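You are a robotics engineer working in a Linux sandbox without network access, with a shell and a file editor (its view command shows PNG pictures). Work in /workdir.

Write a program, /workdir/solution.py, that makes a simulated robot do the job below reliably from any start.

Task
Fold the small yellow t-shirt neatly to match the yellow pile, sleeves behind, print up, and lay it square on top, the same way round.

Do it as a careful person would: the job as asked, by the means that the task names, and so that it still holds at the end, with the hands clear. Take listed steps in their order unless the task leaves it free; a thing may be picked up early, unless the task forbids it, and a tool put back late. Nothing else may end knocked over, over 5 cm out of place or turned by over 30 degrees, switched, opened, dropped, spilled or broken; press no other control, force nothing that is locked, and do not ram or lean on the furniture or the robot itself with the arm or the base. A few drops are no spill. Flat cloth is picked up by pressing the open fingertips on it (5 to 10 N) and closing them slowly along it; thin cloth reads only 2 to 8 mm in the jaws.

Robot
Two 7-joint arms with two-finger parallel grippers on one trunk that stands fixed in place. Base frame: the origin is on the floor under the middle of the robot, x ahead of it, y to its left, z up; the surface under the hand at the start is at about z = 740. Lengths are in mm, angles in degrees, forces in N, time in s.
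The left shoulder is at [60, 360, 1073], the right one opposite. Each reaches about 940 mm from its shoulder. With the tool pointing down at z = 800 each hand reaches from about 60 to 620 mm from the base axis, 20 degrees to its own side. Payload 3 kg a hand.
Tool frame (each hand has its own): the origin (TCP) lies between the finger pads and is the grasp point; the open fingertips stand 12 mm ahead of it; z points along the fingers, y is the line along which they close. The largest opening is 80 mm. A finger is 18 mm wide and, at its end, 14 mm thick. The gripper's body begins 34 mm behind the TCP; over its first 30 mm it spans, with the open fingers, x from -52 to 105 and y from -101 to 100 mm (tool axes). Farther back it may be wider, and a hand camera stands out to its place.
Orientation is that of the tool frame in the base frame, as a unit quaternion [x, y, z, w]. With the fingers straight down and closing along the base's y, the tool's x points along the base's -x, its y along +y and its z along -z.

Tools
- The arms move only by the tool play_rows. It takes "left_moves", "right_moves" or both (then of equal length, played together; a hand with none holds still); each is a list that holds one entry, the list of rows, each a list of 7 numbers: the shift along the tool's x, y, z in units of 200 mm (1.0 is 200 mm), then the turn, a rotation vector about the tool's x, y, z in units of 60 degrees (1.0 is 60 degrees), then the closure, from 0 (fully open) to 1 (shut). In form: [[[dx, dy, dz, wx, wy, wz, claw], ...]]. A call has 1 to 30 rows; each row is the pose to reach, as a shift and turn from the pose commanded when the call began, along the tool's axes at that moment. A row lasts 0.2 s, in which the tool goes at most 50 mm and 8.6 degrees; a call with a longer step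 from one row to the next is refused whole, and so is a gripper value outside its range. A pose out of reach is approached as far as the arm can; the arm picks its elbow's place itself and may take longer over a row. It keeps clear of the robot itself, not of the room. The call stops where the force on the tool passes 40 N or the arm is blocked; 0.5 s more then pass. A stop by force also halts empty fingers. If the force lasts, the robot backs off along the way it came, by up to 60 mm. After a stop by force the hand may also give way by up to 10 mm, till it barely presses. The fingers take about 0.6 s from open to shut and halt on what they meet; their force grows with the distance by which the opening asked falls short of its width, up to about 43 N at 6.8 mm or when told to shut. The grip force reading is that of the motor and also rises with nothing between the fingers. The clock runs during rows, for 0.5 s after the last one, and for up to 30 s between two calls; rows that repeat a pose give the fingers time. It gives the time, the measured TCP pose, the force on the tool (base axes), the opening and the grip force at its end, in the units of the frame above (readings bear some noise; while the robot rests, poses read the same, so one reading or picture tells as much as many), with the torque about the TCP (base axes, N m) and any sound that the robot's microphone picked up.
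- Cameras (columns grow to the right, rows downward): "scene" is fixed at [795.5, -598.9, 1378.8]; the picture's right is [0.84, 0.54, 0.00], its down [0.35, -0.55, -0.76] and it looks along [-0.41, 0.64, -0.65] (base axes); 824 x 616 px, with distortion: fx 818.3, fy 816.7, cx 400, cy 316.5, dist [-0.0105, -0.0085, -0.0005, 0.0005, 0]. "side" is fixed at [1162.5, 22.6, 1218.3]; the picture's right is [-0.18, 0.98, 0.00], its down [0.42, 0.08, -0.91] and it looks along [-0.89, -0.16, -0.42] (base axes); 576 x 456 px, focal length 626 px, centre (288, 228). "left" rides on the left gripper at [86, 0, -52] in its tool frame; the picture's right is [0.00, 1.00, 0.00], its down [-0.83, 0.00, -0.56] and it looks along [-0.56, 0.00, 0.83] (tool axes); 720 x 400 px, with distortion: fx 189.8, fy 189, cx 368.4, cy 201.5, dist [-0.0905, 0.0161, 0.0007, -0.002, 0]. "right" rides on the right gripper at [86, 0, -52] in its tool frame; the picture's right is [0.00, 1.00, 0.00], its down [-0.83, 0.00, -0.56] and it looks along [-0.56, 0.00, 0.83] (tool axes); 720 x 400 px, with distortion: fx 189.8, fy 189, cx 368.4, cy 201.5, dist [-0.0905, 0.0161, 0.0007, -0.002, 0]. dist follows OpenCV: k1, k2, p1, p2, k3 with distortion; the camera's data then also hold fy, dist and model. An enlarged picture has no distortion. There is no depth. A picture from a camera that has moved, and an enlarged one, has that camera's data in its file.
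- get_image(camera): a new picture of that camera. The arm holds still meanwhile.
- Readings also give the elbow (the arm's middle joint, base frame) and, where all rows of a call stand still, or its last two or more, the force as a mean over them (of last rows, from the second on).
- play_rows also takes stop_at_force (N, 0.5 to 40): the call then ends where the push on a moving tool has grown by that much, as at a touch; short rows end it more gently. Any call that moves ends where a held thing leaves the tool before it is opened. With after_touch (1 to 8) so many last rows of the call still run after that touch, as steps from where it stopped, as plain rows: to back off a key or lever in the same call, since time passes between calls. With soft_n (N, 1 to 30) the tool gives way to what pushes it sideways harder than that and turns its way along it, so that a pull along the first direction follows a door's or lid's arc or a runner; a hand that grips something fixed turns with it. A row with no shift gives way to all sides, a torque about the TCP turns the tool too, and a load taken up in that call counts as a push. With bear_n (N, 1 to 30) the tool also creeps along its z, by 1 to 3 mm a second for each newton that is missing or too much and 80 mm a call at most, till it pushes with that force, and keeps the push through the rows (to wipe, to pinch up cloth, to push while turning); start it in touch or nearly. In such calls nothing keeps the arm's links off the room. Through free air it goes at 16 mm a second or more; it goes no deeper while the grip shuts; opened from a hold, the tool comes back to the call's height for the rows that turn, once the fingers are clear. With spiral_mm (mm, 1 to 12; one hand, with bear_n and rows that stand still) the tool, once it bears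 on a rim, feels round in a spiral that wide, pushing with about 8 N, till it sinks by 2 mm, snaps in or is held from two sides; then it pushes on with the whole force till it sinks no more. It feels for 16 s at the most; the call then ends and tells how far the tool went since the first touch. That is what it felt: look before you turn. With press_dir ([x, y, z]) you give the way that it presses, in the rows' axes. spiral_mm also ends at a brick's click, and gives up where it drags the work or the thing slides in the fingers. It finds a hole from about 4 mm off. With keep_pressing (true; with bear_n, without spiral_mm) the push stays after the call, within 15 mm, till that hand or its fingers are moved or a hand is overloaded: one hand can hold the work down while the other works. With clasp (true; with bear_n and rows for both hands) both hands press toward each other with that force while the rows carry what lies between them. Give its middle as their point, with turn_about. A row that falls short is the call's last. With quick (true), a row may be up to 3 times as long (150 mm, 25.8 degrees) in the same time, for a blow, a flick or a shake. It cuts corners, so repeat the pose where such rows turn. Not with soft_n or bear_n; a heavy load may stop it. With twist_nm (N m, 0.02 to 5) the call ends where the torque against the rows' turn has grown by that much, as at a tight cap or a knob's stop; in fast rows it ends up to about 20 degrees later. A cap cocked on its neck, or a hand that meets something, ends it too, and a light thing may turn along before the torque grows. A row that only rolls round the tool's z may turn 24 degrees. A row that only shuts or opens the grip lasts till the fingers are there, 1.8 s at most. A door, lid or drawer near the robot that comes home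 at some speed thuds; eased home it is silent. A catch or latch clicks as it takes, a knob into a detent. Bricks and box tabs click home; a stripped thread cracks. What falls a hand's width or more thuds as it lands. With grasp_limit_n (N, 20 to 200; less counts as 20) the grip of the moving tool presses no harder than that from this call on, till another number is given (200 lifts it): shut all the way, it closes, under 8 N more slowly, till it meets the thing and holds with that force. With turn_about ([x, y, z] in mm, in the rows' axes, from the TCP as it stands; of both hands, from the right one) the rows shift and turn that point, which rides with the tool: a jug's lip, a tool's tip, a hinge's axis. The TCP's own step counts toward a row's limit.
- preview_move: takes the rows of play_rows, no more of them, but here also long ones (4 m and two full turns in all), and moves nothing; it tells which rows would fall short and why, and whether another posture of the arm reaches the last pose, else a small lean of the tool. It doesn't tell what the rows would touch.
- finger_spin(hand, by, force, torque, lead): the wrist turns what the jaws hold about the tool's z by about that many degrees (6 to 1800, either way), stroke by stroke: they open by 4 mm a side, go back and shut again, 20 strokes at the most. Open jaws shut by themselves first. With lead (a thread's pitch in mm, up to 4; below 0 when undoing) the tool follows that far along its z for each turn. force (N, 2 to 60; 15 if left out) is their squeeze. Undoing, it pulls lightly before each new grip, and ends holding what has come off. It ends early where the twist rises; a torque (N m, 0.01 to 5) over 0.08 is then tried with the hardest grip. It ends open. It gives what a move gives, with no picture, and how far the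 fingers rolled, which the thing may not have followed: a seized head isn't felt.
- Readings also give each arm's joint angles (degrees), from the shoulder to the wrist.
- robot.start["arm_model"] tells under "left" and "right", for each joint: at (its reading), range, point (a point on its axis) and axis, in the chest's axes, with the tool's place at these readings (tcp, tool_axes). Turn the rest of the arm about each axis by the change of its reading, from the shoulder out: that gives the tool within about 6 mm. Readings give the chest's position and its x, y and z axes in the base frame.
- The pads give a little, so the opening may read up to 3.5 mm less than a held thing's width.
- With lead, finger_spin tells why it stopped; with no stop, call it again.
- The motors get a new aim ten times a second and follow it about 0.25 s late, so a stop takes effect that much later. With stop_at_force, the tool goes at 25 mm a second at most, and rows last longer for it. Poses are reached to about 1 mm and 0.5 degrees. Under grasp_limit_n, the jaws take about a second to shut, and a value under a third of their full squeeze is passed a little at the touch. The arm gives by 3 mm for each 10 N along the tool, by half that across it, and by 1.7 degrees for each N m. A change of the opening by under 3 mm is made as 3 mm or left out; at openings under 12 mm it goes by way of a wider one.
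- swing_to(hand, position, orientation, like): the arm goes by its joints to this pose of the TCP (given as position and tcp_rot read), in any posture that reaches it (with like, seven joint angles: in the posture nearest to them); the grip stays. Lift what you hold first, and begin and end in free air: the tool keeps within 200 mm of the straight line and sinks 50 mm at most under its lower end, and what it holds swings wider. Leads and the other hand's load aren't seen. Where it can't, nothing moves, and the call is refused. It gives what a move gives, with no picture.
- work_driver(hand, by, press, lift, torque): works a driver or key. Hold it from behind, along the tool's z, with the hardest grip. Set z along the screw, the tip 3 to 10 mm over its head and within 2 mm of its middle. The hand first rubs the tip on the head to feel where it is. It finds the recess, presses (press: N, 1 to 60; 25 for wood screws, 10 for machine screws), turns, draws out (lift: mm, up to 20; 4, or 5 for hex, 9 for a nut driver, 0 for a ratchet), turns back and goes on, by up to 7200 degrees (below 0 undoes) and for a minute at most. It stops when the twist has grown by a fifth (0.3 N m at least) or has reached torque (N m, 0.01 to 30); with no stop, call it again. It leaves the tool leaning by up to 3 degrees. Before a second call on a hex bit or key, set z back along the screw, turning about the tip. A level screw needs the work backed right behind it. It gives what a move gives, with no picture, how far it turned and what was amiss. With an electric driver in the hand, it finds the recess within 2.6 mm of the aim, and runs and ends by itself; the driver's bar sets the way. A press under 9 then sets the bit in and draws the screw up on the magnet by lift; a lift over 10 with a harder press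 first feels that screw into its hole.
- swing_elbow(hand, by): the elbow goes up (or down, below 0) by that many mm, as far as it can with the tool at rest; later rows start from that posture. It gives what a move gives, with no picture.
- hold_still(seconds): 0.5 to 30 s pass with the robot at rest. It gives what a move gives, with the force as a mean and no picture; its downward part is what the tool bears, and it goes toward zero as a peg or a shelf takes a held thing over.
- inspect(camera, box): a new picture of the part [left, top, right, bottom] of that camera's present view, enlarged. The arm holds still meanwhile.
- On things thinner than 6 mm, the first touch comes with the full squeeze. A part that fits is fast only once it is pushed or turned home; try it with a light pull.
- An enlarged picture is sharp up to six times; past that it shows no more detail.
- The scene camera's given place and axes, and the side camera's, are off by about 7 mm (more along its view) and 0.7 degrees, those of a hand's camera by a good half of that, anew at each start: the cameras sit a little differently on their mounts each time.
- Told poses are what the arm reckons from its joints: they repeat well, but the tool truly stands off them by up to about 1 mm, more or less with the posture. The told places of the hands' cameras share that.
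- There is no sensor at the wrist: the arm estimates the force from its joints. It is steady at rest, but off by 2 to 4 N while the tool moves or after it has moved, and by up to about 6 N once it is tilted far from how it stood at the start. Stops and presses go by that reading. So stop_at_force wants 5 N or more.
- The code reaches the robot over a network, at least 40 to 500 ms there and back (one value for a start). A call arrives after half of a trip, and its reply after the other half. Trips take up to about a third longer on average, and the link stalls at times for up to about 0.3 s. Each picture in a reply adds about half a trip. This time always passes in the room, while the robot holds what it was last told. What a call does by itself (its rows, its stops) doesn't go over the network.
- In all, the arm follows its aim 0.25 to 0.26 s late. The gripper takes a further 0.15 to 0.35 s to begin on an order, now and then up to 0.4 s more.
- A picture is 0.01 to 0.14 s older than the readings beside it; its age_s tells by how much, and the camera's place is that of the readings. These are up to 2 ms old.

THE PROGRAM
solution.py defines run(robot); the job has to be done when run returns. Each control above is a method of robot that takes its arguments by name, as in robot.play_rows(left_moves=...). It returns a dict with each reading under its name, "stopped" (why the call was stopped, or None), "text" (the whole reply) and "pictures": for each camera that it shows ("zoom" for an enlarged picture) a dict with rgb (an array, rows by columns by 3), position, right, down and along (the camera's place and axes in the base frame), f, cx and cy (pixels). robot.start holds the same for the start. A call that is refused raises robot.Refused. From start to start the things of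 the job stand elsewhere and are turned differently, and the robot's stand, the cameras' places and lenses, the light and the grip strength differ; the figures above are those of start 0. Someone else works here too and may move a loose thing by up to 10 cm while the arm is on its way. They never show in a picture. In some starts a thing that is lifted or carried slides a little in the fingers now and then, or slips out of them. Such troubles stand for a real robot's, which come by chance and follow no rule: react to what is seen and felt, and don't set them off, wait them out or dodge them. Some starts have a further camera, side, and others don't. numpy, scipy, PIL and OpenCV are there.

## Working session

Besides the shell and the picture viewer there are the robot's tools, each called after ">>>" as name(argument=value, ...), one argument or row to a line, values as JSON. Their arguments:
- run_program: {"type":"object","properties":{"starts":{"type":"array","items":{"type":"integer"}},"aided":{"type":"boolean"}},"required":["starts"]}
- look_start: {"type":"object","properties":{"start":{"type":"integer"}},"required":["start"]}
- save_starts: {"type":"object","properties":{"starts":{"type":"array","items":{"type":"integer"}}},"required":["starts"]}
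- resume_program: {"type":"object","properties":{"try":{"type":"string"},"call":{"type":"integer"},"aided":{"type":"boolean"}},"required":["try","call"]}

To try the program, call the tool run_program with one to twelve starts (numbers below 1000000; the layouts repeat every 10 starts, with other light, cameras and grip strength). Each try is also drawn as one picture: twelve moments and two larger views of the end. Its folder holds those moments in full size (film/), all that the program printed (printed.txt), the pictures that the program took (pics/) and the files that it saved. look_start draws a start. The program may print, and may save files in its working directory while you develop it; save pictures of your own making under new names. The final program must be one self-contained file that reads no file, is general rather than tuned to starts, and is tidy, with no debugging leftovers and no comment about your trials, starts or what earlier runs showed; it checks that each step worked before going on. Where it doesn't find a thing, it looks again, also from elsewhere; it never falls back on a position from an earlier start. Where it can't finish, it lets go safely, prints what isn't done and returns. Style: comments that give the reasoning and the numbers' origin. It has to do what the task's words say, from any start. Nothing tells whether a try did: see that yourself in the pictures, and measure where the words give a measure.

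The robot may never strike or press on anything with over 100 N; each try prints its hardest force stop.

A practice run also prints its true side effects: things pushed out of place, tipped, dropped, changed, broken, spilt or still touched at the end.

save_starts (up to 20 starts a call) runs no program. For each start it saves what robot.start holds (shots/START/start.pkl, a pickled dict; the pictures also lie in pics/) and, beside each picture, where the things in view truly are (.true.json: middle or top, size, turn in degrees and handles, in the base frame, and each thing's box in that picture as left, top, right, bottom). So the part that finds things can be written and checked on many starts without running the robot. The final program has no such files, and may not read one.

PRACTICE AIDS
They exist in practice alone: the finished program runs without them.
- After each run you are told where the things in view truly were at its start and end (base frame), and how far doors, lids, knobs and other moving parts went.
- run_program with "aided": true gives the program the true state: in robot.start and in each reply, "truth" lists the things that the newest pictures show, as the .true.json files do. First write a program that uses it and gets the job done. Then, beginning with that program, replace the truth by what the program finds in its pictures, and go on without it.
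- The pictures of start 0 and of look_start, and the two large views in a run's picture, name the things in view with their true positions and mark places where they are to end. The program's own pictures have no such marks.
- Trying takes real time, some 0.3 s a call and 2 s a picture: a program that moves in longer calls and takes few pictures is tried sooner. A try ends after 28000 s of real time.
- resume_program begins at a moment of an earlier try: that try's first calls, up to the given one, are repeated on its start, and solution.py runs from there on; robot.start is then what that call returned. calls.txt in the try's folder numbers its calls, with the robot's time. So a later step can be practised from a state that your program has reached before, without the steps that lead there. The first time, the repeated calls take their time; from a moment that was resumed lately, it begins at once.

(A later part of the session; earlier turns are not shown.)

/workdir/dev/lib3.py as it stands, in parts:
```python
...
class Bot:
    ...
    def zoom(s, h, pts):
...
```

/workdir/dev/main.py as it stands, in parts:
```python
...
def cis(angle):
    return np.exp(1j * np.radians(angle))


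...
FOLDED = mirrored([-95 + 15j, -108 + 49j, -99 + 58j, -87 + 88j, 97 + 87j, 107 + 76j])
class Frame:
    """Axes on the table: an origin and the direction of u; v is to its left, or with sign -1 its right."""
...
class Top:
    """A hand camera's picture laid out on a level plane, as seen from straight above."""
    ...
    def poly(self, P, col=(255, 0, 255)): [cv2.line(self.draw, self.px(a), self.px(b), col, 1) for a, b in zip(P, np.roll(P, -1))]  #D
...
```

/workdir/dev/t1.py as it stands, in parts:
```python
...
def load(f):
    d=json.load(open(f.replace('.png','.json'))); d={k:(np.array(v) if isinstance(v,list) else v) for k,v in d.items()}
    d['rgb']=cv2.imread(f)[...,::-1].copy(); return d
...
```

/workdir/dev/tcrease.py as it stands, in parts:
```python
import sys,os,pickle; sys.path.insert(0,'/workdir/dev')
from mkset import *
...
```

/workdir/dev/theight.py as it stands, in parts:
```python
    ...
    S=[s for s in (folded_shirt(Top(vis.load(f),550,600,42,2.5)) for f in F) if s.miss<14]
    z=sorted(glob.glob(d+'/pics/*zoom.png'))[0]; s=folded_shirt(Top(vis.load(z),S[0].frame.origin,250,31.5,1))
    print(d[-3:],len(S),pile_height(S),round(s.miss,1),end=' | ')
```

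>>> run_program(
  starts=[190,191,192,193,194,195,196,197,198,199,183,186],
  aided=true,
)

```text
start 190: the program ran to its end; ended at 416 s after 124 calls; force stops 0; side effects: none; picture: runs/018_start190/film.png
truly, at the start (base frame, mm): small yellow t-shirt middle [663.0, -218.0, 770.0], its own corners (two of the hem, then the upper outer ends) [[629.0, -236.0, 747.0], [657.0, -236.0, 741.0], [725.0, -300.0, 741.0], [628.0, -120.0, 741.0]], the middle of its top edge [704.0, -190.0, 741.0], 21% lying open; folded yellow t-shirt middle [382.0, -171.0, 771.0], turned -86.0 degrees; folded yellow t-shirt middle [394.0, -165.0, 750.0], turned -88.0 degrees
truly, at the end (base frame, mm): small yellow t-shirt middle [518.0, 119.0, 748.0], its own corners (two of the hem, then the upper outer ends) [[270.0, 91.0, 742.0], [347.0, 33.0, 741.0], [620.0, 220.0, 741.0], [622.0, 91.0, 748.0]], the middle of its top edge [678.0, 225.0, 742.0], 50% lying open; bamboo towel tray middle [380.0, 620.0, 751.0], turned -90.0 degrees; black bottle holder middle [570.0, 752.0, 751.0], turned -90.0 degrees
Starting over: the left arm fell short
Starting over: stopped in row 5 (left hand): the arm was blocked (arm near the other arm); the commanded pose is now the measured one
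Not done: the shirt is not folded and on the pile.

start 191: the program ran to its end; ended at 427 s after 125 calls; force stops 1, the hardest at 40 N; side effects: none; picture: runs/018_start191/film.png
truly, at the start (base frame, mm): small yellow t-shirt middle [699.0, -44.0, 770.0], its own corners (two of the hem, then the upper outer ends) [[665.0, -61.0, 747.0], [692.0, -62.0, 741.0], [760.0, -127.0, 741.0], [666.0, 55.0, 741.0]], the middle of its top edge [740.0, -16.0, 741.0], 21% lying open; folded yellow t-shirt middle [388.0, -41.0, 771.0], turned -93.0 degrees; folded yellow t-shirt middle [398.0, -41.0, 750.0], turned -96.0 degrees; black bottle pump middle [952.0, 29.0, 816.0], turned 0.0 degrees
truly, at the end (base frame, mm): small yellow t-shirt middle [600.0, 192.0, 745.0], its own corners (two of the hem, then the upper outer ends) [[484.0, 416.0, 742.0], [363.0, 166.0, 741.0], [586.0, 8.0, 741.0], [778.0, 313.0, 741.0]], the middle of its top edge [769.0, 91.0, 742.0], 90% lying open; bamboo towel tray middle [380.0, 720.0, 751.0], turned -90.0 degrees; green cuticle gel bottle middle [295.0, 888.0, 777.0], turned -85.0 degrees; blue primer bottle middle [385.0, 888.0, 777.0], turned -96.0 degrees; white top coat bottle middle [475.0, 888.0, 777.0], turned -86.0 degrees; pink base coat bottle middle [340.0, 954.0, 777.0], turned -87.0 degrees; red color coat bottle middle [430.0, 954.0, 777.0], turned -93.0 degrees; black bottle holder middle [570.0, 852.0, 751.0], turned -90.0 degrees
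Starting over: stopped in row 3 (left hand): the force on the tool passed its limit at 40 N (the readings are from after the stop); the commanded pose is now the measured one
Not done: the shirt is not folded and on the pile.

start 192: the program ran to its end; ended at 429 s after 125 calls; force stops 0; side effects: none; picture: runs/018_start192/film.png
truly, at the start (base frame, mm): small yellow t-shirt middle [692.0, -66.0, 770.0], its own corners (two of the hem, then the upper outer ends) [[654.0, -68.0, 747.0], [679.0, -80.0, 741.0], [716.0, -166.0, 741.0], [700.0, 38.0, 741.0]], the middle of its top edge [741.0, -57.0, 741.0], 21% lying open; folded yellow t-shirt middle [371.0, 6.0, 771.0], turned -95.0 degrees; folded yellow t-shirt middle [381.0, 4.0, 750.0], turned -98.0 degrees; black bottle pump middle [952.0, 79.0, 816.0], turned 0.0 degrees
truly, at the end (base frame, mm): small yellow t-shirt middle [614.0, 249.0, 748.0], its own corners (two of the hem, then the upper outer ends) [[751.0, 428.0, 742.0], [492.0, 364.0, 754.0], [569.0, 34.0, 745.0], [483.0, 336.0, 741.0]], the middle of its top edge [556.0, 102.0, 742.0], 54% lying open; bamboo towel tray middle [380.0, 770.0, 751.0], turned -90.0 degrees; black bottle holder middle [570.0, 902.0, 751.0], turned -90.0 degrees
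Not done: the shirt is not folded and on the pile.

start 193: the program ran to its end; ended at 214 s after 97 calls; force stops 0; side effects: none; picture: runs/018_start193/film.png
truly, at the start (base frame, mm): small yellow t-shirt middle [719.0, 203.0, 771.0], its own corners (two of the hem, then the upper outer ends) [[682.0, 193.0, 747.0], [709.0, 186.0, 741.0], [763.0, 110.0, 741.0], [706.0, 306.0, 741.0]], the middle of its top edge [765.0, 222.0, 741.0], 22% lying open; folded yellow t-shirt middle [423.0, 229.0, 771.0], turned -94.0 degrees; folded yellow t-shirt middle [433.0, 228.0, 750.0], turned -97.0 degrees
truly, at the end (base frame, mm): small yellow t-shirt middle [539.0, 267.0, 758.0], its own corners (two of the hem, then the upper outer ends) [[310.0, 362.0, 770.0], [366.0, 136.0, 742.0], [643.0, 132.0, 741.0], [542.0, 484.0, 753.0]], the middle of its top edge [622.0, 259.0, 742.0], 71% lying open; folded yellow t-shirt middle [372.0, 252.0, 771.0], turned -97.0 degrees; folded yellow t-shirt middle [411.0, 242.0, 750.0], turned -96.0 degrees
Starting over: stopped in row 7 (right hand): the arm was blocked; the commanded pose is now the measured one
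Starting over: the cloth slipped out of the left hand
Starting over: the right arm fell short
Starting over: the right arm fell short
Starting over: the right arm fell short
Starting over: the right arm fell short
Starting over: the right arm fell short
Starting over: the right arm fell short
Starting over: the right arm fell short
Starting over: the right arm fell short
Starting over: the right arm fell short
Starting over: the right arm fell short
Starting over: the right arm fell short
Starting over: the right arm fell short
Starting over: the right arm fell short
Starting over: the right arm fell short
Starting over: the right arm fell short
Starting over: the right arm fell short
Starting over: the right arm fell short
Starting over: the right arm fell short
Not done: the shirt is not folded and on the pile.

start 194: the program ran to its end; ended at 445 s after 144 calls; force stops 0; side effects: none; picture: runs/018_start194/film.png
truly, at the start (base frame, mm): small yellow t-shirt middle [662.0, 45.0, 770.0], its own corners (two of the hem, then the upper outer ends) [[624.0, 40.0, 747.0], [650.0, 30.0, 741.0], [691.0, -54.0, 741.0], [665.0, 149.0, 741.0]], the middle of its top edge [710.0, 56.0, 741.0], 21% lying open; folded yellow t-shirt middle [388.0, 2.0, 771.0], turned -94.0 degrees; folded yellow t-shirt middle [398.0, 2.0, 750.0], turned -96.0 degrees; black bottle pump middle [952.0, 79.0, 816.0], turned 0.0 degrees
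truly, at the end (base frame, mm): small yellow t-shirt middle [620.0, 144.0, 747.0], its own corners (two of the hem, then the upper outer ends) [[613.0, 373.0, 742.0], [560.0, 363.0, 741.0], [687.0, 29.0, 746.0], [552.0, 29.0, 742.0]], the middle of its top edge [637.0, -48.0, 742.0], 49% lying open; black bottle pump middle [952.0, 79.0, 816.0], turned 0.0 degrees; black bottle pump middle [952.0, 4.0, 816.0], turned 0.0 degrees; folded yellow t-shirt middle [397.0, 2.0, 750.0], turned -96.0 degrees; black bottle pump middle [952.0, -71.0, 816.0], turned 0.0 degrees; folded yellow t-shirt middle [380.0, 2.0, 771.0], turned -94.0 degrees; orange backbar bottle middle [1039.0, 105.0, 801.0], turned -4.0 degrees; purple backbar bottle middle [1039.0, 10.0, 801.0], turned 3.0 degrees; green backbar bottle middle [1039.0, -85.0, 801.0], turned 2.0 degrees

start 195: the program ran to its end; ended at 410 s after 131 calls; force stops 0; side effects: none; picture: runs/018_start195/film.png
truly, at the start (base frame, mm): small yellow t-shirt middle [731.0, -117.0, 770.0], its own corners (two of the hem, then the upper outer ends) [[697.0, -134.0, 747.0], [724.0, -135.0, 741.0], [791.0, -200.0, 741.0], [698.0, -18.0, 741.0]], the middle of its top edge [772.0, -90.0, 741.0], 22% lying open; folded yellow t-shirt middle [430.0, -63.0, 771.0], turned -84.0 degrees; folded yellow t-shirt middle [441.0, -54.0, 750.0], turned -86.0 degrees
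truly, at the end (base frame, mm): small yellow t-shirt middle [554.0, 200.0, 745.0], its own corners (two of the hem, then the upper outer ends) [[663.0, -25.0, 742.0], [813.0, 234.0, 743.0], [545.0, 400.0, 741.0], [392.0, 76.0, 741.0]], the middle of its top edge [374.0, 285.0, 742.0], 92% lying open; bamboo towel tray middle [430.0, 720.0, 751.0], turned -90.0 degrees; green cuticle gel bottle middle [345.0, 888.0, 777.0], turned -85.0 degrees; blue primer bottle middle [435.0, 888.0, 777.0], turned -96.0 degrees; pink base coat bottle middle [390.0, 954.0, 777.0], turned -87.0 degrees; white top coat bottle middle [525.0, 888.0, 777.0], turned -86.0 degrees; red color coat bottle middle [480.0, 954.0, 777.0], turned -93.0 degrees
Not done: the shirt is not folded and on the pile.

start 196: the program ran to its end; ended at 426 s after 127 calls; force stops 0; side effects: none; picture: runs/018_start196/film.png
truly, at the start (base frame, mm): small yellow t-shirt middle [721.0, -224.0, 770.0], its own corners (two of the hem, then the upper outer ends) [[689.0, -203.0, 747.0], [702.0, -228.0, 741.0], [679.0, -318.0, 741.0], [790.0, -147.0, 741.0]], the middle of its top edge [765.0, -246.0, 741.0], 22% lying open; folded yellow t-shirt middle [472.0, -56.0, 771.0], turned -139.0 degrees; folded yellow t-shirt middle [478.0, -64.0, 750.0], turned -142.0 degrees; black bottle pump middle [870.0, -476.0, 816.0], turned -45.0 degrees; black bottle pump middle [923.0, -423.0, 816.0], turned -45.0 degrees
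truly, at the end (base frame, mm): small yellow t-shirt middle [690.0, -70.0, 753.0], its own corners (two of the hem, then the upper outer ends) [[879.0, -160.0, 742.0], [821.0, 66.0, 741.0], [645.0, 101.0, 743.0], [675.0, -241.0, 749.0]], the middle of its top edge [652.0, -63.0, 747.0], 58% lying open
Starting over: the left arm fell short
Starting over: the pile has been moved
Not done: the shirt is not folded and on the pile.

start 197: the program ran to its end; ended at 245 s after 84 calls; force stops 0; side effects: none; picture: runs/018_start197/film.png
truly, at the start (base frame, mm): small yellow t-shirt middle [659.0, -272.0, 770.0], its own corners (two of the hem, then the upper outer ends) [[629.0, -295.0, 747.0], [656.0, -291.0, 741.0], [735.0, -342.0, 741.0], [609.0, -181.0, 741.0]], the middle of its top edge [695.0, -237.0, 741.0], 21% lying open; folded yellow t-shirt middle [375.0, -236.0, 771.0], turned -91.0 degrees; folded yellow t-shirt middle [385.0, -234.0, 750.0], turned -93.0 degrees
truly, at the end (base frame, mm): small yellow t-shirt middle [356.0, -231.0, 795.0], its own corners (two of the hem, then the upper outer ends) [[428.0, -144.0, 792.0], [449.0, -274.0, 789.0], [412.0, -219.0, 787.0], [404.0, -250.0, 804.0]], the middle of its top edge [462.0, -239.0, 783.0], 28% lying open; bamboo towel tray middle [380.0, 520.0, 751.0], turned -90.0 degrees; black bottle holder middle [570.0, 652.0, 751.0], turned -90.0 degrees
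Starting over: stopped (left hand): the arm was blocked; the commanded pose is now the measured one
Starting over: the left arm fell short
The shirt lies folded on the pile.

start 198: the program ran to its end; ended at 418 s after 127 calls; force stops 0; side effects: none; picture: runs/018_start198/film.png
truly, at the start (base frame, mm): small yellow t-shirt middle [678.0, 49.0, 770.0], its own corners (two of the hem, then the upper outer ends) [[640.0, 46.0, 747.0], [665.0, 35.0, 741.0], [702.0, -51.0, 741.0], [686.0, 153.0, 741.0]], the middle of its top edge [727.0, 59.0, 741.0], 21% lying open; folded yellow t-shirt middle [359.0, 22.0, 771.0], turned -87.0 degrees; folded yellow t-shirt middle [369.0, 27.0, 750.0], turned -90.0 degrees; black bottle pump middle [952.0, 129.0, 816.0], turned 0.0 degrees; black bottle pump middle [952.0, 54.0, 816.0], turned 0.0 degrees
truly, at the end (base frame, mm): small yellow t-shirt middle [625.0, 283.0, 748.0], its own corners (two of the hem, then the upper outer ends) [[486.0, 251.0, 746.0], [669.0, 41.0, 747.0], [451.0, 232.0, 741.0], [737.0, 499.0, 749.0]], the middle of its top edge [581.0, 430.0, 742.0], 55% lying open; bamboo towel tray middle [380.0, 820.0, 751.0], turned -90.0 degrees; green cuticle gel bottle middle [295.0, 988.0, 777.0], turned -85.0 degrees
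Not done: the shirt is not folded and on the pile.

start 199: the program ran to its end; ended at 221 s after 76 calls; force stops 0; side effects: none; picture: runs/018_start199/film.png
truly, at the start (base frame, mm): small yellow t-shirt middle [644.0, -107.0, 771.0], its own corners (two of the hem, then the upper outer ends) [[610.0, -125.0, 747.0], [637.0, -126.0, 741.0], [705.0, -190.0, 741.0], [611.0, -8.0, 741.0]], the middle of its top edge [685.0, -79.0, 741.0], 21% lying open; folded yellow t-shirt middle [383.0, -195.0, 771.0], turned -87.0 degrees; folded yellow t-shirt middle [394.0, -189.0, 750.0], turned -90.0 degrees
truly, at the end (base frame, mm): small yellow t-shirt middle [373.0, -202.0, 797.0], its own corners (two of the hem, then the upper outer ends) [[465.0, -174.0, 790.0], [465.0, -223.0, 796.0], [415.0, -159.0, 810.0], [427.0, -206.0, 789.0]], the middle of its top edge [477.0, -203.0, 789.0], 25% lying open; green cuticle gel bottle middle [295.0, 788.0, 777.0], turned -85.0 degrees; blue primer bottle middle [385.0, 788.0, 777.0], turned -96.0 degrees; pink base coat bottle middle [340.0, 854.0, 777.0], turned -87.0 degrees; white top coat bottle middle [475.0, 788.0, 777.0], turned -86.0 degrees; red color coat bottle middle [430.0, 854.0, 777.0], turned -93.0 degrees; bamboo towel tray middle [380.0, 620.0, 751.0], turned -90.0 degrees; black bottle holder middle [570.0, 752.0, 751.0], turned -90.0 degrees
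Starting over: the left arm fell short
The shirt lies folded on the pile.

start 183: the program ran to its end; ended at 442 s after 146 calls; force stops 0; side effects: kid tee is still touched; picture: runs/018_start183/film.png
truly, at the start (base frame, mm): small yellow t-shirt middle [719.0, 203.0, 771.0], its own corners (two of the hem, then the upper outer ends) [[683.0, 192.0, 747.0], [709.0, 186.0, 741.0], [763.0, 109.0, 741.0], [707.0, 306.0, 741.0]], the middle of its top edge [765.0, 221.0, 741.0], 22% lying open; folded yellow t-shirt middle [423.0, 229.0, 771.0], turned -94.0 degrees; folded yellow t-shirt middle [433.0, 228.0, 750.0], turned -97.0 degrees; black bottle pump middle [1002.0, 129.0, 816.0], turned 0.0 degrees
truly, at the end (base frame, mm): small yellow t-shirt middle [542.0, 211.0, 751.0], its own corners (two of the hem, then the upper outer ends) [[618.0, 252.0, 743.0], [483.0, 459.0, 746.0], [771.0, 267.0, 748.0], [364.0, 27.0, 748.0]], the middle of its top edge [614.0, 60.0, 742.0], 67% lying open; folded yellow t-shirt middle [406.0, 235.0, 750.0], turned -97.0 degrees; folded yellow t-shirt middle [364.0, 245.0, 771.0], turned -96.0 degrees; black bottle pump middle [1002.0, 129.0, 816.0], turned 0.0 degrees; black bottle pump middle [1002.0, 204.0, 816.0], turned 0.0 degrees; black bottle pump middle [1002.0, 279.0, 816.0], turned 0.0 degrees; green backbar bottle middle [1089.0, 115.0, 801.0], turned 2.0 degrees; purple backbar bottle middle [1089.0, 210.0, 801.0], turned 3.0 degrees; orange backbar bottle middle [1089.0, 305.0, 801.0], turned -4.0 degrees
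Starting over: the shirt doesn't hang free

start 186: the program ran to its end; ended at 412 s after 119 calls; force stops 0; side effects: kid tee pile was pushed out of place; picture: runs/018_start186/film.png
truly, at the start (base frame, mm): small yellow t-shirt middle [721.0, -224.0, 770.0], its own corners (two of the hem, then the upper outer ends) [[689.0, -203.0, 747.0], [702.0, -227.0, 741.0], [679.0, -318.0, 741.0], [790.0, -146.0, 741.0]], the middle of its top edge [765.0, -246.0, 741.0], 22% lying open; folded yellow t-shirt middle [472.0, -56.0, 771.0], turned -139.0 degrees; folded yellow t-shirt middle [478.0, -64.0, 750.0], turned -142.0 degrees; black bottle pump middle [870.0, -476.0, 816.0], turned -45.0 degrees
truly, at the end (base frame, mm): small yellow t-shirt middle [696.0, -51.0, 750.0], its own corners (two of the hem, then the upper outer ends) [[802.0, 83.0, 754.0], [898.0, -136.0, 742.0], [610.0, -253.0, 749.0], [658.0, 110.0, 748.0]], the middle of its top edge [669.0, -50.0, 746.0], 60% lying open
Starting over: the fingers closed on nothing
Not done: the shirt is not folded and on the pile.
```

```bash
cd /workdir; for s in 190 191 192 193 194 195 196 197 198 199 183 186; do echo "== $s: $(awk '/^  t=/{t=$1} /^(lay|MISHAP|REDO|EMPTY|WEDGED|corner)/{printf "%s %s %s %s; ", t,$1,$2,($1=="lay"?$3:"")} /^TAIL/{printf "T%d ",$3} /^STRIP/{sub(/.*excess/,""); printf "STRIP %s; ",$0} /^END/{printf "%s; ",$0}' runs/018_start$s/log.txt | cut -c1-900)"; done; cat dev/seq.py
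```

```text
== 190: T228 T369 T356 T409 t=129.4 lay ends 1.28; t=179.7 lay neck 0.86; t=221.8 lay neck 0.86; t=233.0 MISHAP the ; t=281.1 lay hem 1.29; t=315.2 lay drape 0.95; STRIP  [-14.  -9.  -4.   4.   5.  -7.] flaws [0.3 0.8 0.3 0.8 1.1]; t=343.3 REDO 0 ; t=357.2 lay drape 0.9; STRIP  [-2. -4. -7.  2. 14. 20.] flaws [1.1 0.4 0.6 0.5 1. ]; t=392.9 MISHAP stopped ; 
== 191: T243 T412 t=55.8 lay ends 1.97; t=72.3 corner left ; T387 T342 T387 T405 t=160.1 lay ends 1.94; t=202.7 lay neck 0.89; t=223.2 corner right ; T394 t=254.6 lay ends 1.89; t=293.4 lay neck 0.89; t=320.5 MISHAP stopped ; t=360.4 lay hem 2.68; t=408.1 lay hem 2.68; 
== 192: T259 T424 t=68.6 lay ends 1.8; t=84.9 corner right ; T418 t=118.1 lay ends 1.78; t=167.4 lay neck 0.92; t=185.2 corner left ; T422 t=227.2 lay ends 1.79; t=244.4 corner left ; T324 T398 t=303.4 lay ends 1.72; t=334.7 lay neck 0.92; t=352.0 corner left ; T394 t=393.2 lay ends 1.71; t=409.8 corner left ; 
== 193: T247 T399 t=63.0 lay ends 11.23; t=111.1 lay neck 6.4; t=137.3 lay hem 14.94; t=171.1 lay hem 16.84; t=179.5 MISHAP stopped ; t=183.1 MISHAP the ; t=186.5 MISHAP the ; t=188.0 MISHAP the ; t=189.6 MISHAP the ; t=191.1 MISHAP the ; t=192.7 MISHAP the ; t=194.2 MISHAP the ; t=195.7 MISHAP the ; t=197.3 MISHAP the ; t=198.8 MISHAP the ; t=200.3 MISHAP the ; t=201.9 MISHAP the ; t=203.4 MISHAP the ; t=204.9 MISHAP the ; t=206.5 MISHAP the ; t=208.0 MISHAP the ; t=209.6 MISHAP the ; t=211.1 MISHAP the ; t=212.6 MISHAP the ; 
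== 194: T254 T380 T359 T406 t=112.2 lay ends 1.9; t=127.7 corner left ; T336 T407 t=179.3 lay ends 1.9; t=196.5 corner left ; T408 t=225.5 lay ends 1.91; t=240.7 corner right ; T443 t=273.0 lay ends 2.07; t=312.6 lay neck 0.97; t=348.6 lay hem 3.88; t=384.6 lay drape 4.78; STRIP  [-3. -2. -6. -1.  5.  5.] flaws [0.3 0.3 1.  0.4 0.6]; t=409.6 REDO 1 ; t=419.4 lay drape 4.78; STRIP  [-5. -7. -9. -3.  4. 10.] flaws [0.6 0.5 0.8 0.3 0.7]; 
== 195: T307 T433 t=60.4 lay ends 1.36; t=95.7 lay neck 0.49; t=127.0 lay drape 1.19; STRIP  [ 1.  4.  5.  9. 15. 19.] flaws [ 1.  -0.1  0.2  0.1  0.6]; t=147.6 REDO 0 ; t=161.8 lay drape 1.52; STRIP  [11. 11. 13. 15. 17. 21.] flaws [ 1.2 -0.6  0.7  0.   0.6]; END [-100.4  113.4] [-92.8 112. ] size 214.0 205.0 band (24+19j) flaws [0.5 1.  0.5 1.1 0.6 0.5 0.4] top 821.0; T318 T430 t=274.0 lay ends 1.35; t=293.9 corner left ; T441 t=327.7 lay ends 1.4; t=357.7 lay neck 0.49; t=394.0 lay hem 0.79; 
== 196: T253 T409 t=52.0 lay ends 7.85; t=90.3 lay hem 7.98; t=95.3 MISHAP the ; T457 t=124.8 lay ends 8.17; t=166.2 lay neck 18.23; t=193.4 lay hem 22.72; t=229.7 lay hem 8.22; t=256.4 lay hem 23.03; t=281.7 MISHAP the ; t=295.0 corner right ; T400 t=322.8 lay ends 7.98; t=342.4 corner right ; T450 t=369.9 lay ends 8.01; t=409.2 lay neck 5.56; 
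== 197: T234 T450 t=59.1 MISHAP stopped ; T442 t=86.4 lay ends 1.16; t=129.3 lay neck 1.43; t=138.8 MISHAP the ; t=173.3 lay drape 0.6; STRIP  [3. 8. 2. 4. 7. 9.] flaws [ 0.5 -0.1  0.1  0.1  0.6]; END [-97.8 121. ] [-103.1   98.8] size 219.0 202.0 band (36-3j) flaws [0.7 0.6 0.2 0.9 0.4 0.  0.5] top 817.0; 
== 198: T230 T434 t=55.5 lay ends 1.52; t=93.4 lay hem 3.19; t=139.3 lay hem 6.25; t=173.3 lay neck 3.86; t=208.5 lay hem 6.25; t=237.7 lay drape 5.41; STRIP  [-3. -1.  1.  5. -1.  3.] flaws [0.3 0.2 0.  0.3 0.5]; END [-115.   101.7] [-99. 119.] size 217.0 218.0 band (17+6j) flaws [0.5 1.4 0.3 1.7 0.8 0.3 0.1] top 815.0; T338 T419 t=372.3 lay ends 1.47; t=390.1 corner right ; 
== 199: T216 T425 t=66.2 lay ends 0.92; t=107.0 lay hem 0.87; t=118.0 MISHAP the ; t=155.3 lay drape 0.78; STRIP  [-17. -14. -12.  -8.  -3.  -1.] flaws [-0.1  1.   0.5  0.4  0.5]; END [-104.2  112.8] [-83.2 103.2] size 217.0 186.0 band (30+7j) flaws [0.3 0.6 0.3 0.2 0.6 0.1 0.3] top 821.0; 
== 183: T234 T416 t=62.7 lay ends 10.64; t=108.3 lay neck 6.33; t=123.2 corner left ; T365 T317 T301 T364 T360 t=254.8 MISHAP the ; T338 T344 T384 T393 t=352.7 lay ends 11.0; t=369.3 corner left ; T419 t=402.8 lay ends 10.62; 
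== 186: T270 T435 t=60.8 lay ends 7.61; t=98.6 lay neck 5.53; t=114.0 corner left ; T362 T396 t=160.5 lay ends 8.02; t=176.5 corner right ; T456 t=206.8 lay ends 7.89; t=248.7 lay neck 19.43; t=278.1 lay hem 22.74; t=309.7 EMPTY {'right': ; t=316.0 EMPTY {'right': ; t=316.0 MISHAP the ; T444 t=338.4 lay ends 7.7; t=376.6 lay neck 5.53; t=391.6 corner left ; 
import sys,glob,os,re,cv2,numpy as np
# usage: seq.py RUN size cols starts... : the overview pictures of each start in order
run,size,cols=sys.argv[1],int(sys.argv[2]),int(sys.argv[3]); T=[]
for s in sys.argv[4:]:
    for f in sorted(glob.glob(f'/workdir/runs/{run}_start{s}/v*.jpg'),key=lambda f:int(re.findall(r'/v(\d+)_',f)[0])):
        n=os.path.basename(f)[1:-4]; im=cv2.imread(f)
        if im.shape[0]!=im.shape[1] or not re.search(os.environ.get('P','side|hem|corner|crease|lost|moved'),n): continue
        k=im.shape[0]//16; im=cv2.resize(im[k:-k,k:-k],(size,size),interpolation=cv2.INTER_AREA) if os.environ.get('C') else cv2.resize(im,(size,size),interpolation=cv2.INTER_AREA)
        cv2.putText(im,s+' '+n,(3,14),0,.5,(0,0,255),2); T.append(im)
T+=[np.zeros_like(T[0])]*(-len(T)%cols)
cv2.imwrite('/workdir/w/m.png',np.vstack([np.hstack(T[i:i+cols]) for i in range(0,len(T),cols)])); print(len(T))
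```

```bash
cd /workdir; P='neck|hem|corner|crease|strip' python3 dev/seq.py 018 250 8 190 191 192 194 195 198
```

```text
48
```

View /workdir/w/m.png

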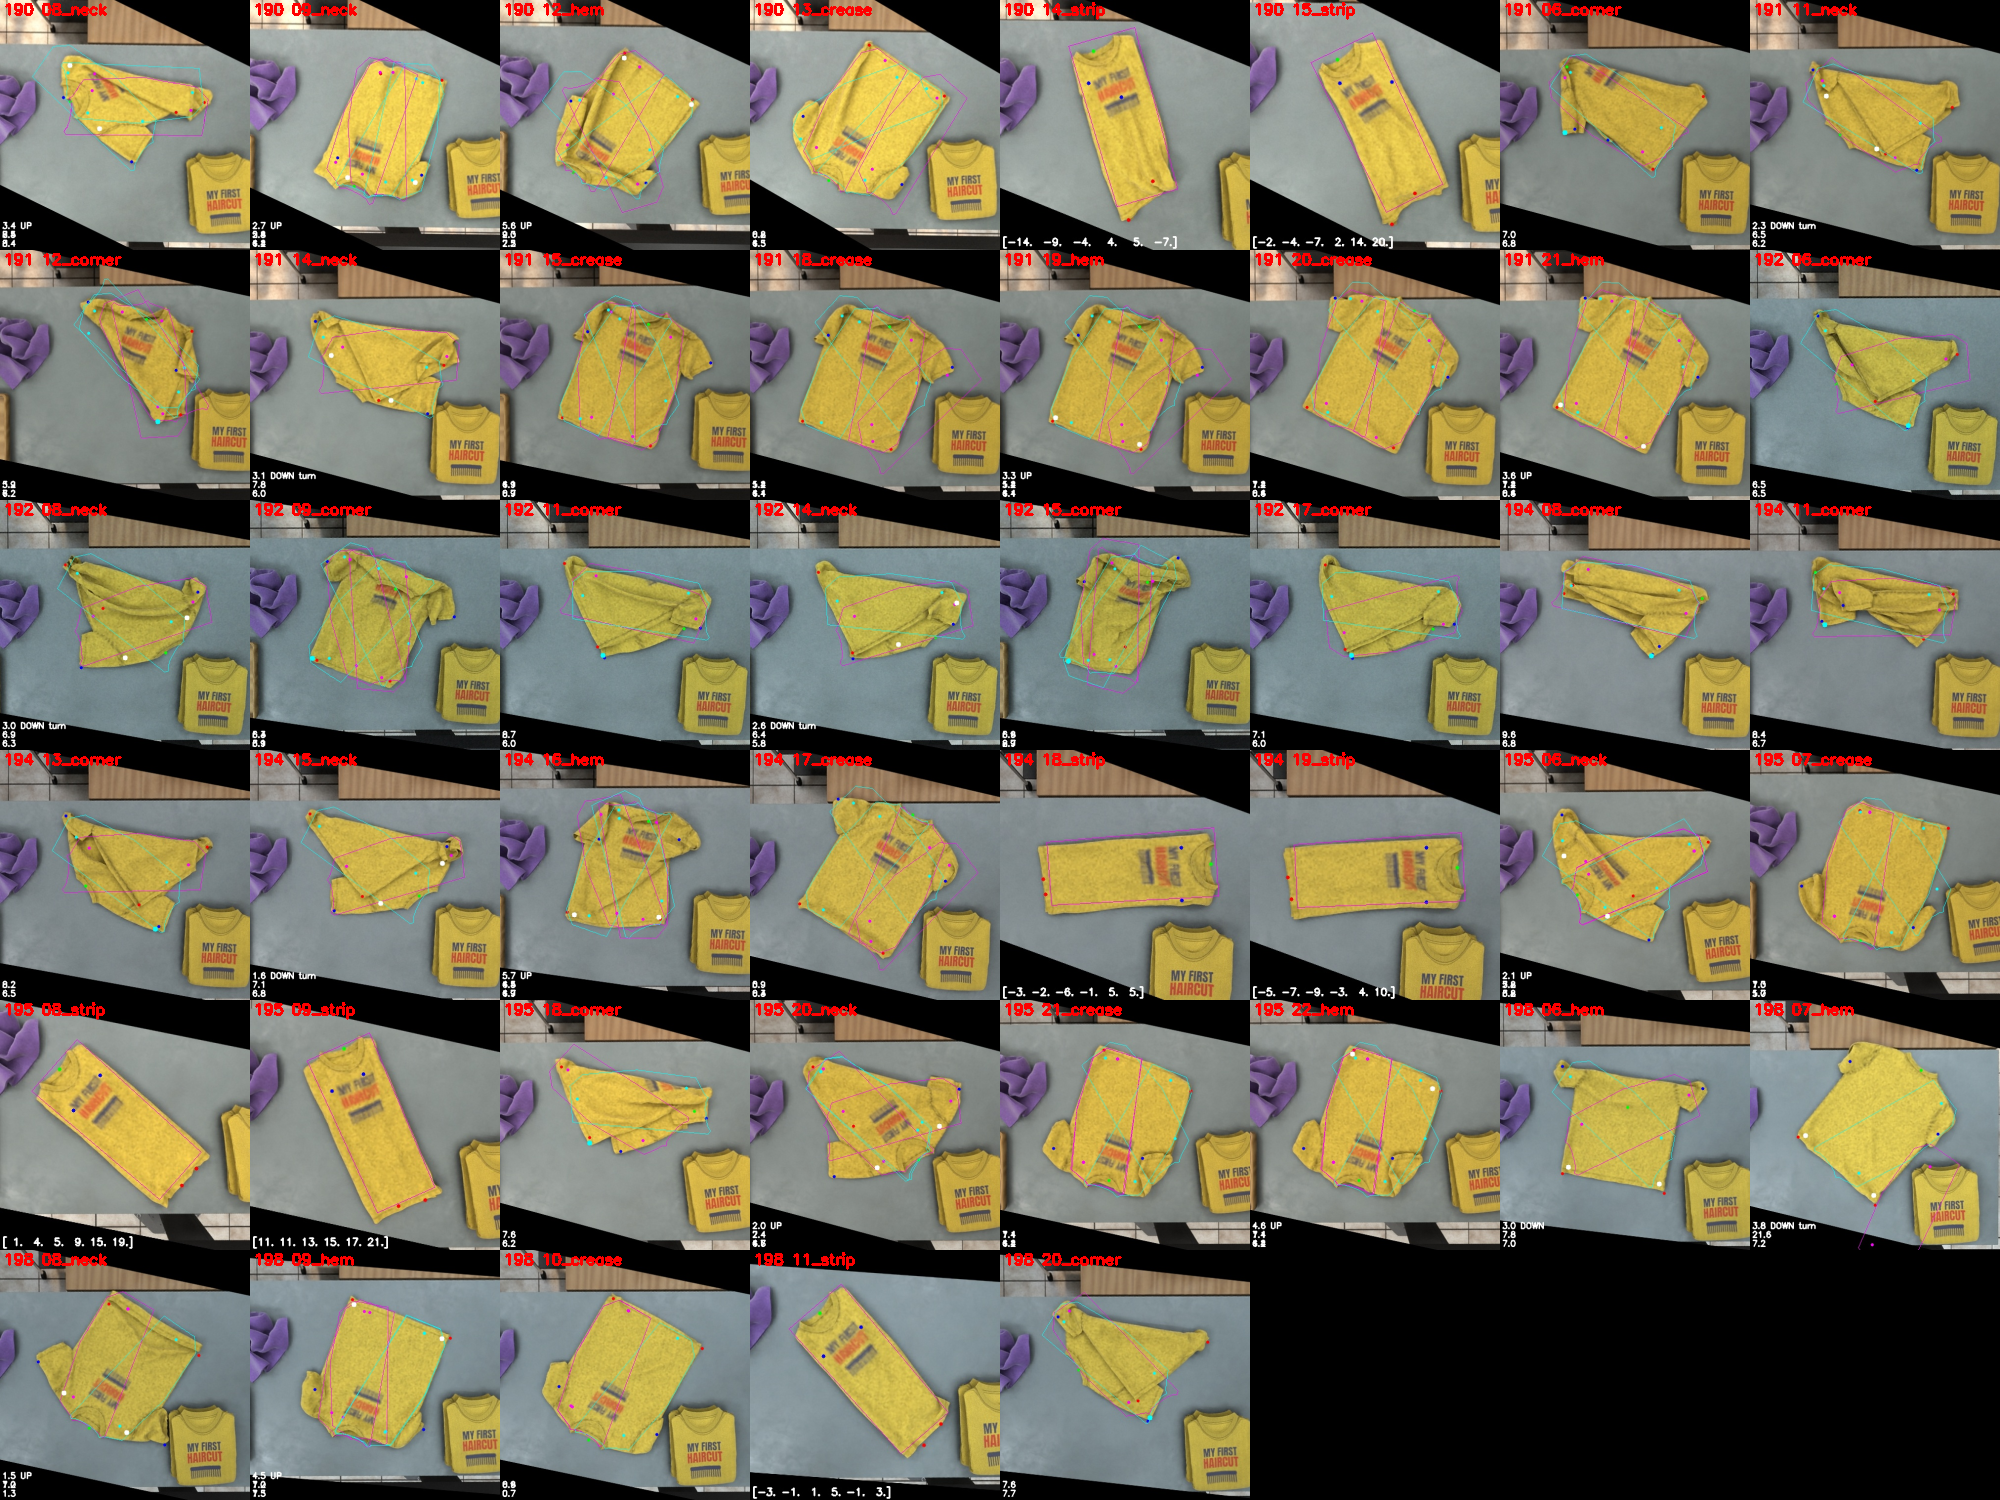

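```bash
cd /workdir; P='neck|hem|corner|crease|strip|moved|lost|end' python3 dev/seq.py 018 250 8 193 183 196 186 197 199
```

```text
32
```

View /workdir/w/m.png

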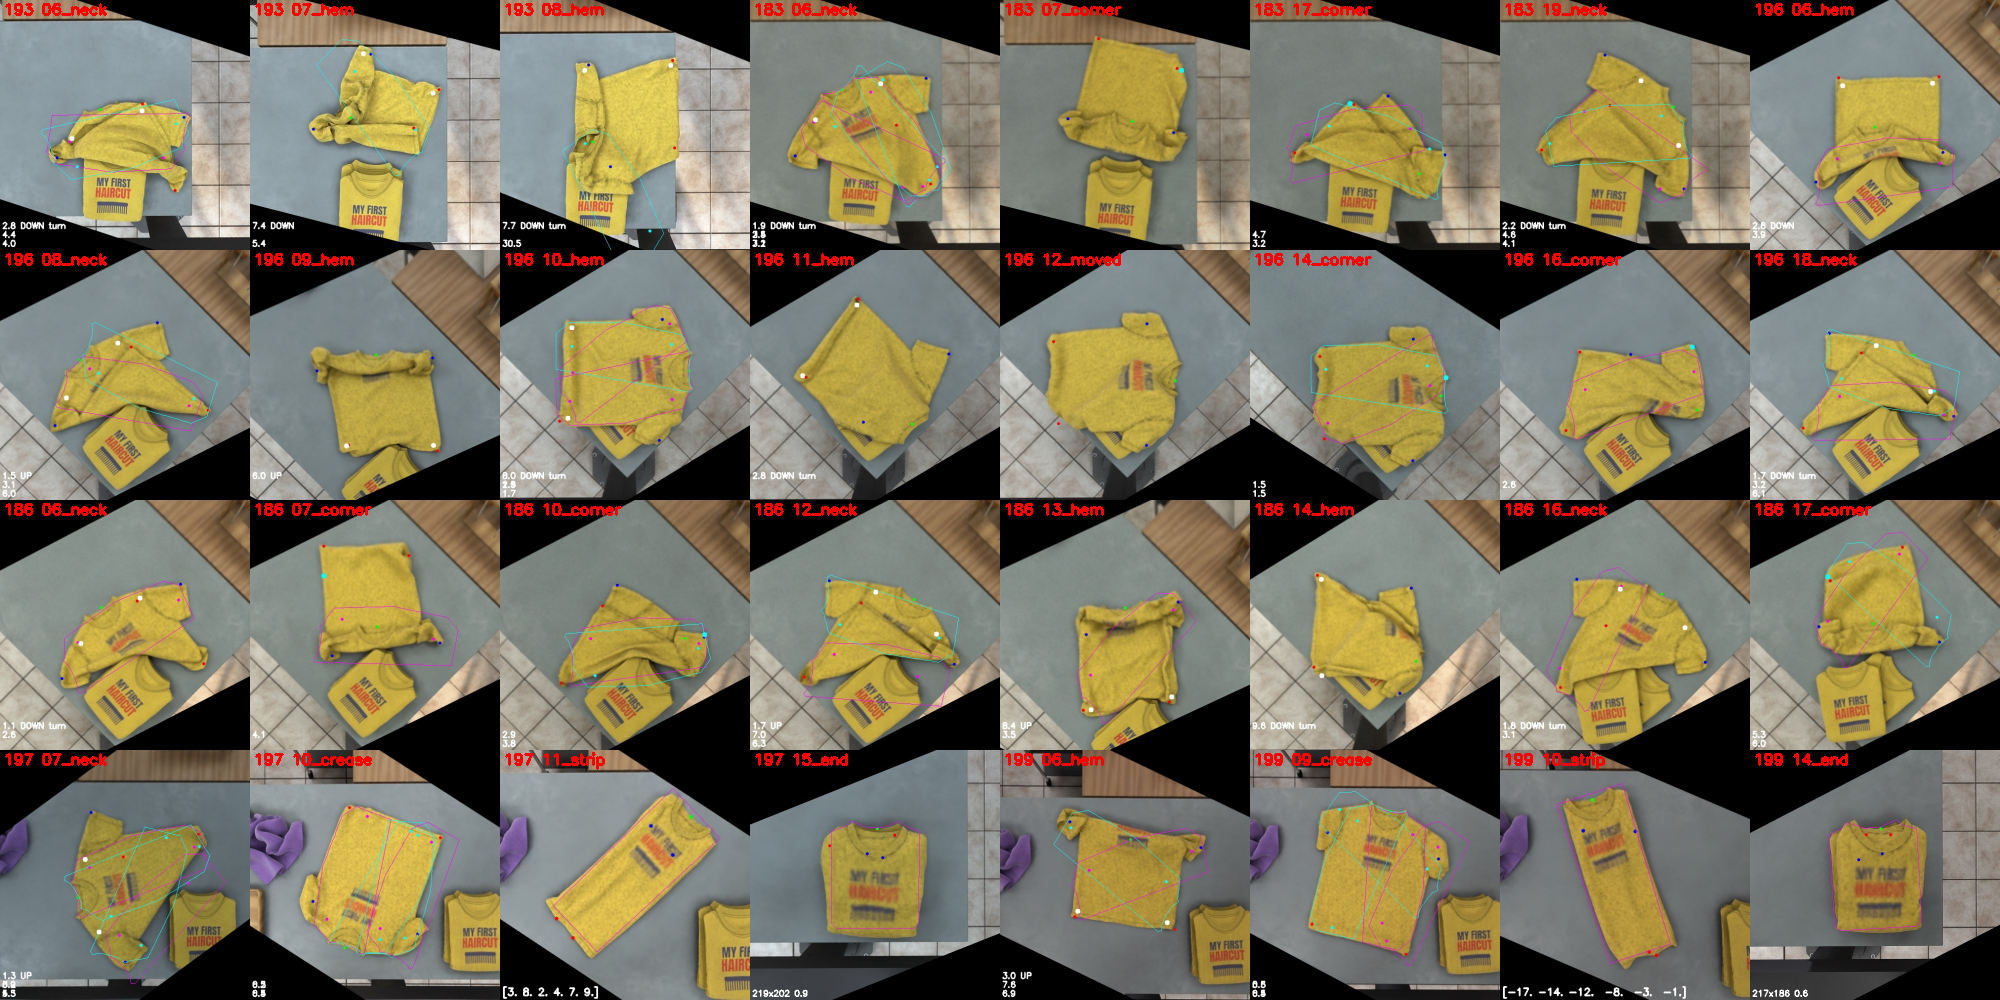

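```bash
cd /workdir; cat > dev/pilepos.py <<'EOF'
import sys,os,glob; sys.path.insert(0,'/workdir/dev'); os.chdir('/workdir/w')
import numpy as np, cv2, vis, main as M
from main import *
T=[]
for s in sys.argv[2:]:
    d=f'/workdir/runs/{sys.argv[1]}_start{s}/'
    l=[x for x in open(d+'log.txt') if x.startswith('pile')][0].split(); pile=Frame(complex(l[1]),cis(float(l[2])))
    calls={int(x.split()[0].strip(':.')):x for x in open(d+'calls.txt') if x.split() and x.split()[0].strip(':.').isdigit()}
    for f in sorted(glob.glob(d+'pics/*zoom.png')):
        t=Top(vis.load(f),pile.origin,200,40,2)
        if t.seen[abs(t.places-pile.origin)<110].mean()<.4: continue
        t.poly(pile(FOLDED)); im=t.draw[...,::-1].copy(); cv2.putText(im,s+' '+os.path.basename(f)[:3],(3,14),0,.5,(0,0,255),2); T.append(im)
T+=[np.zeros_like(T[0])]*(-len(T)%10)
cv2.imwrite('m.png',np.vstack([np.hstack(T[i:i+10]) for i in range(0,len(T),10)]))
EOF
python3 dev/pilepos.py 018 183 186 193 196; head -5 runs/018_start183/calls.txt
```

```text
1 1.7 s play_rows
2 1.8 s get_image
3 1.9 s get_image
4 3.4 s play_rows
5 3.5 s get_image
```

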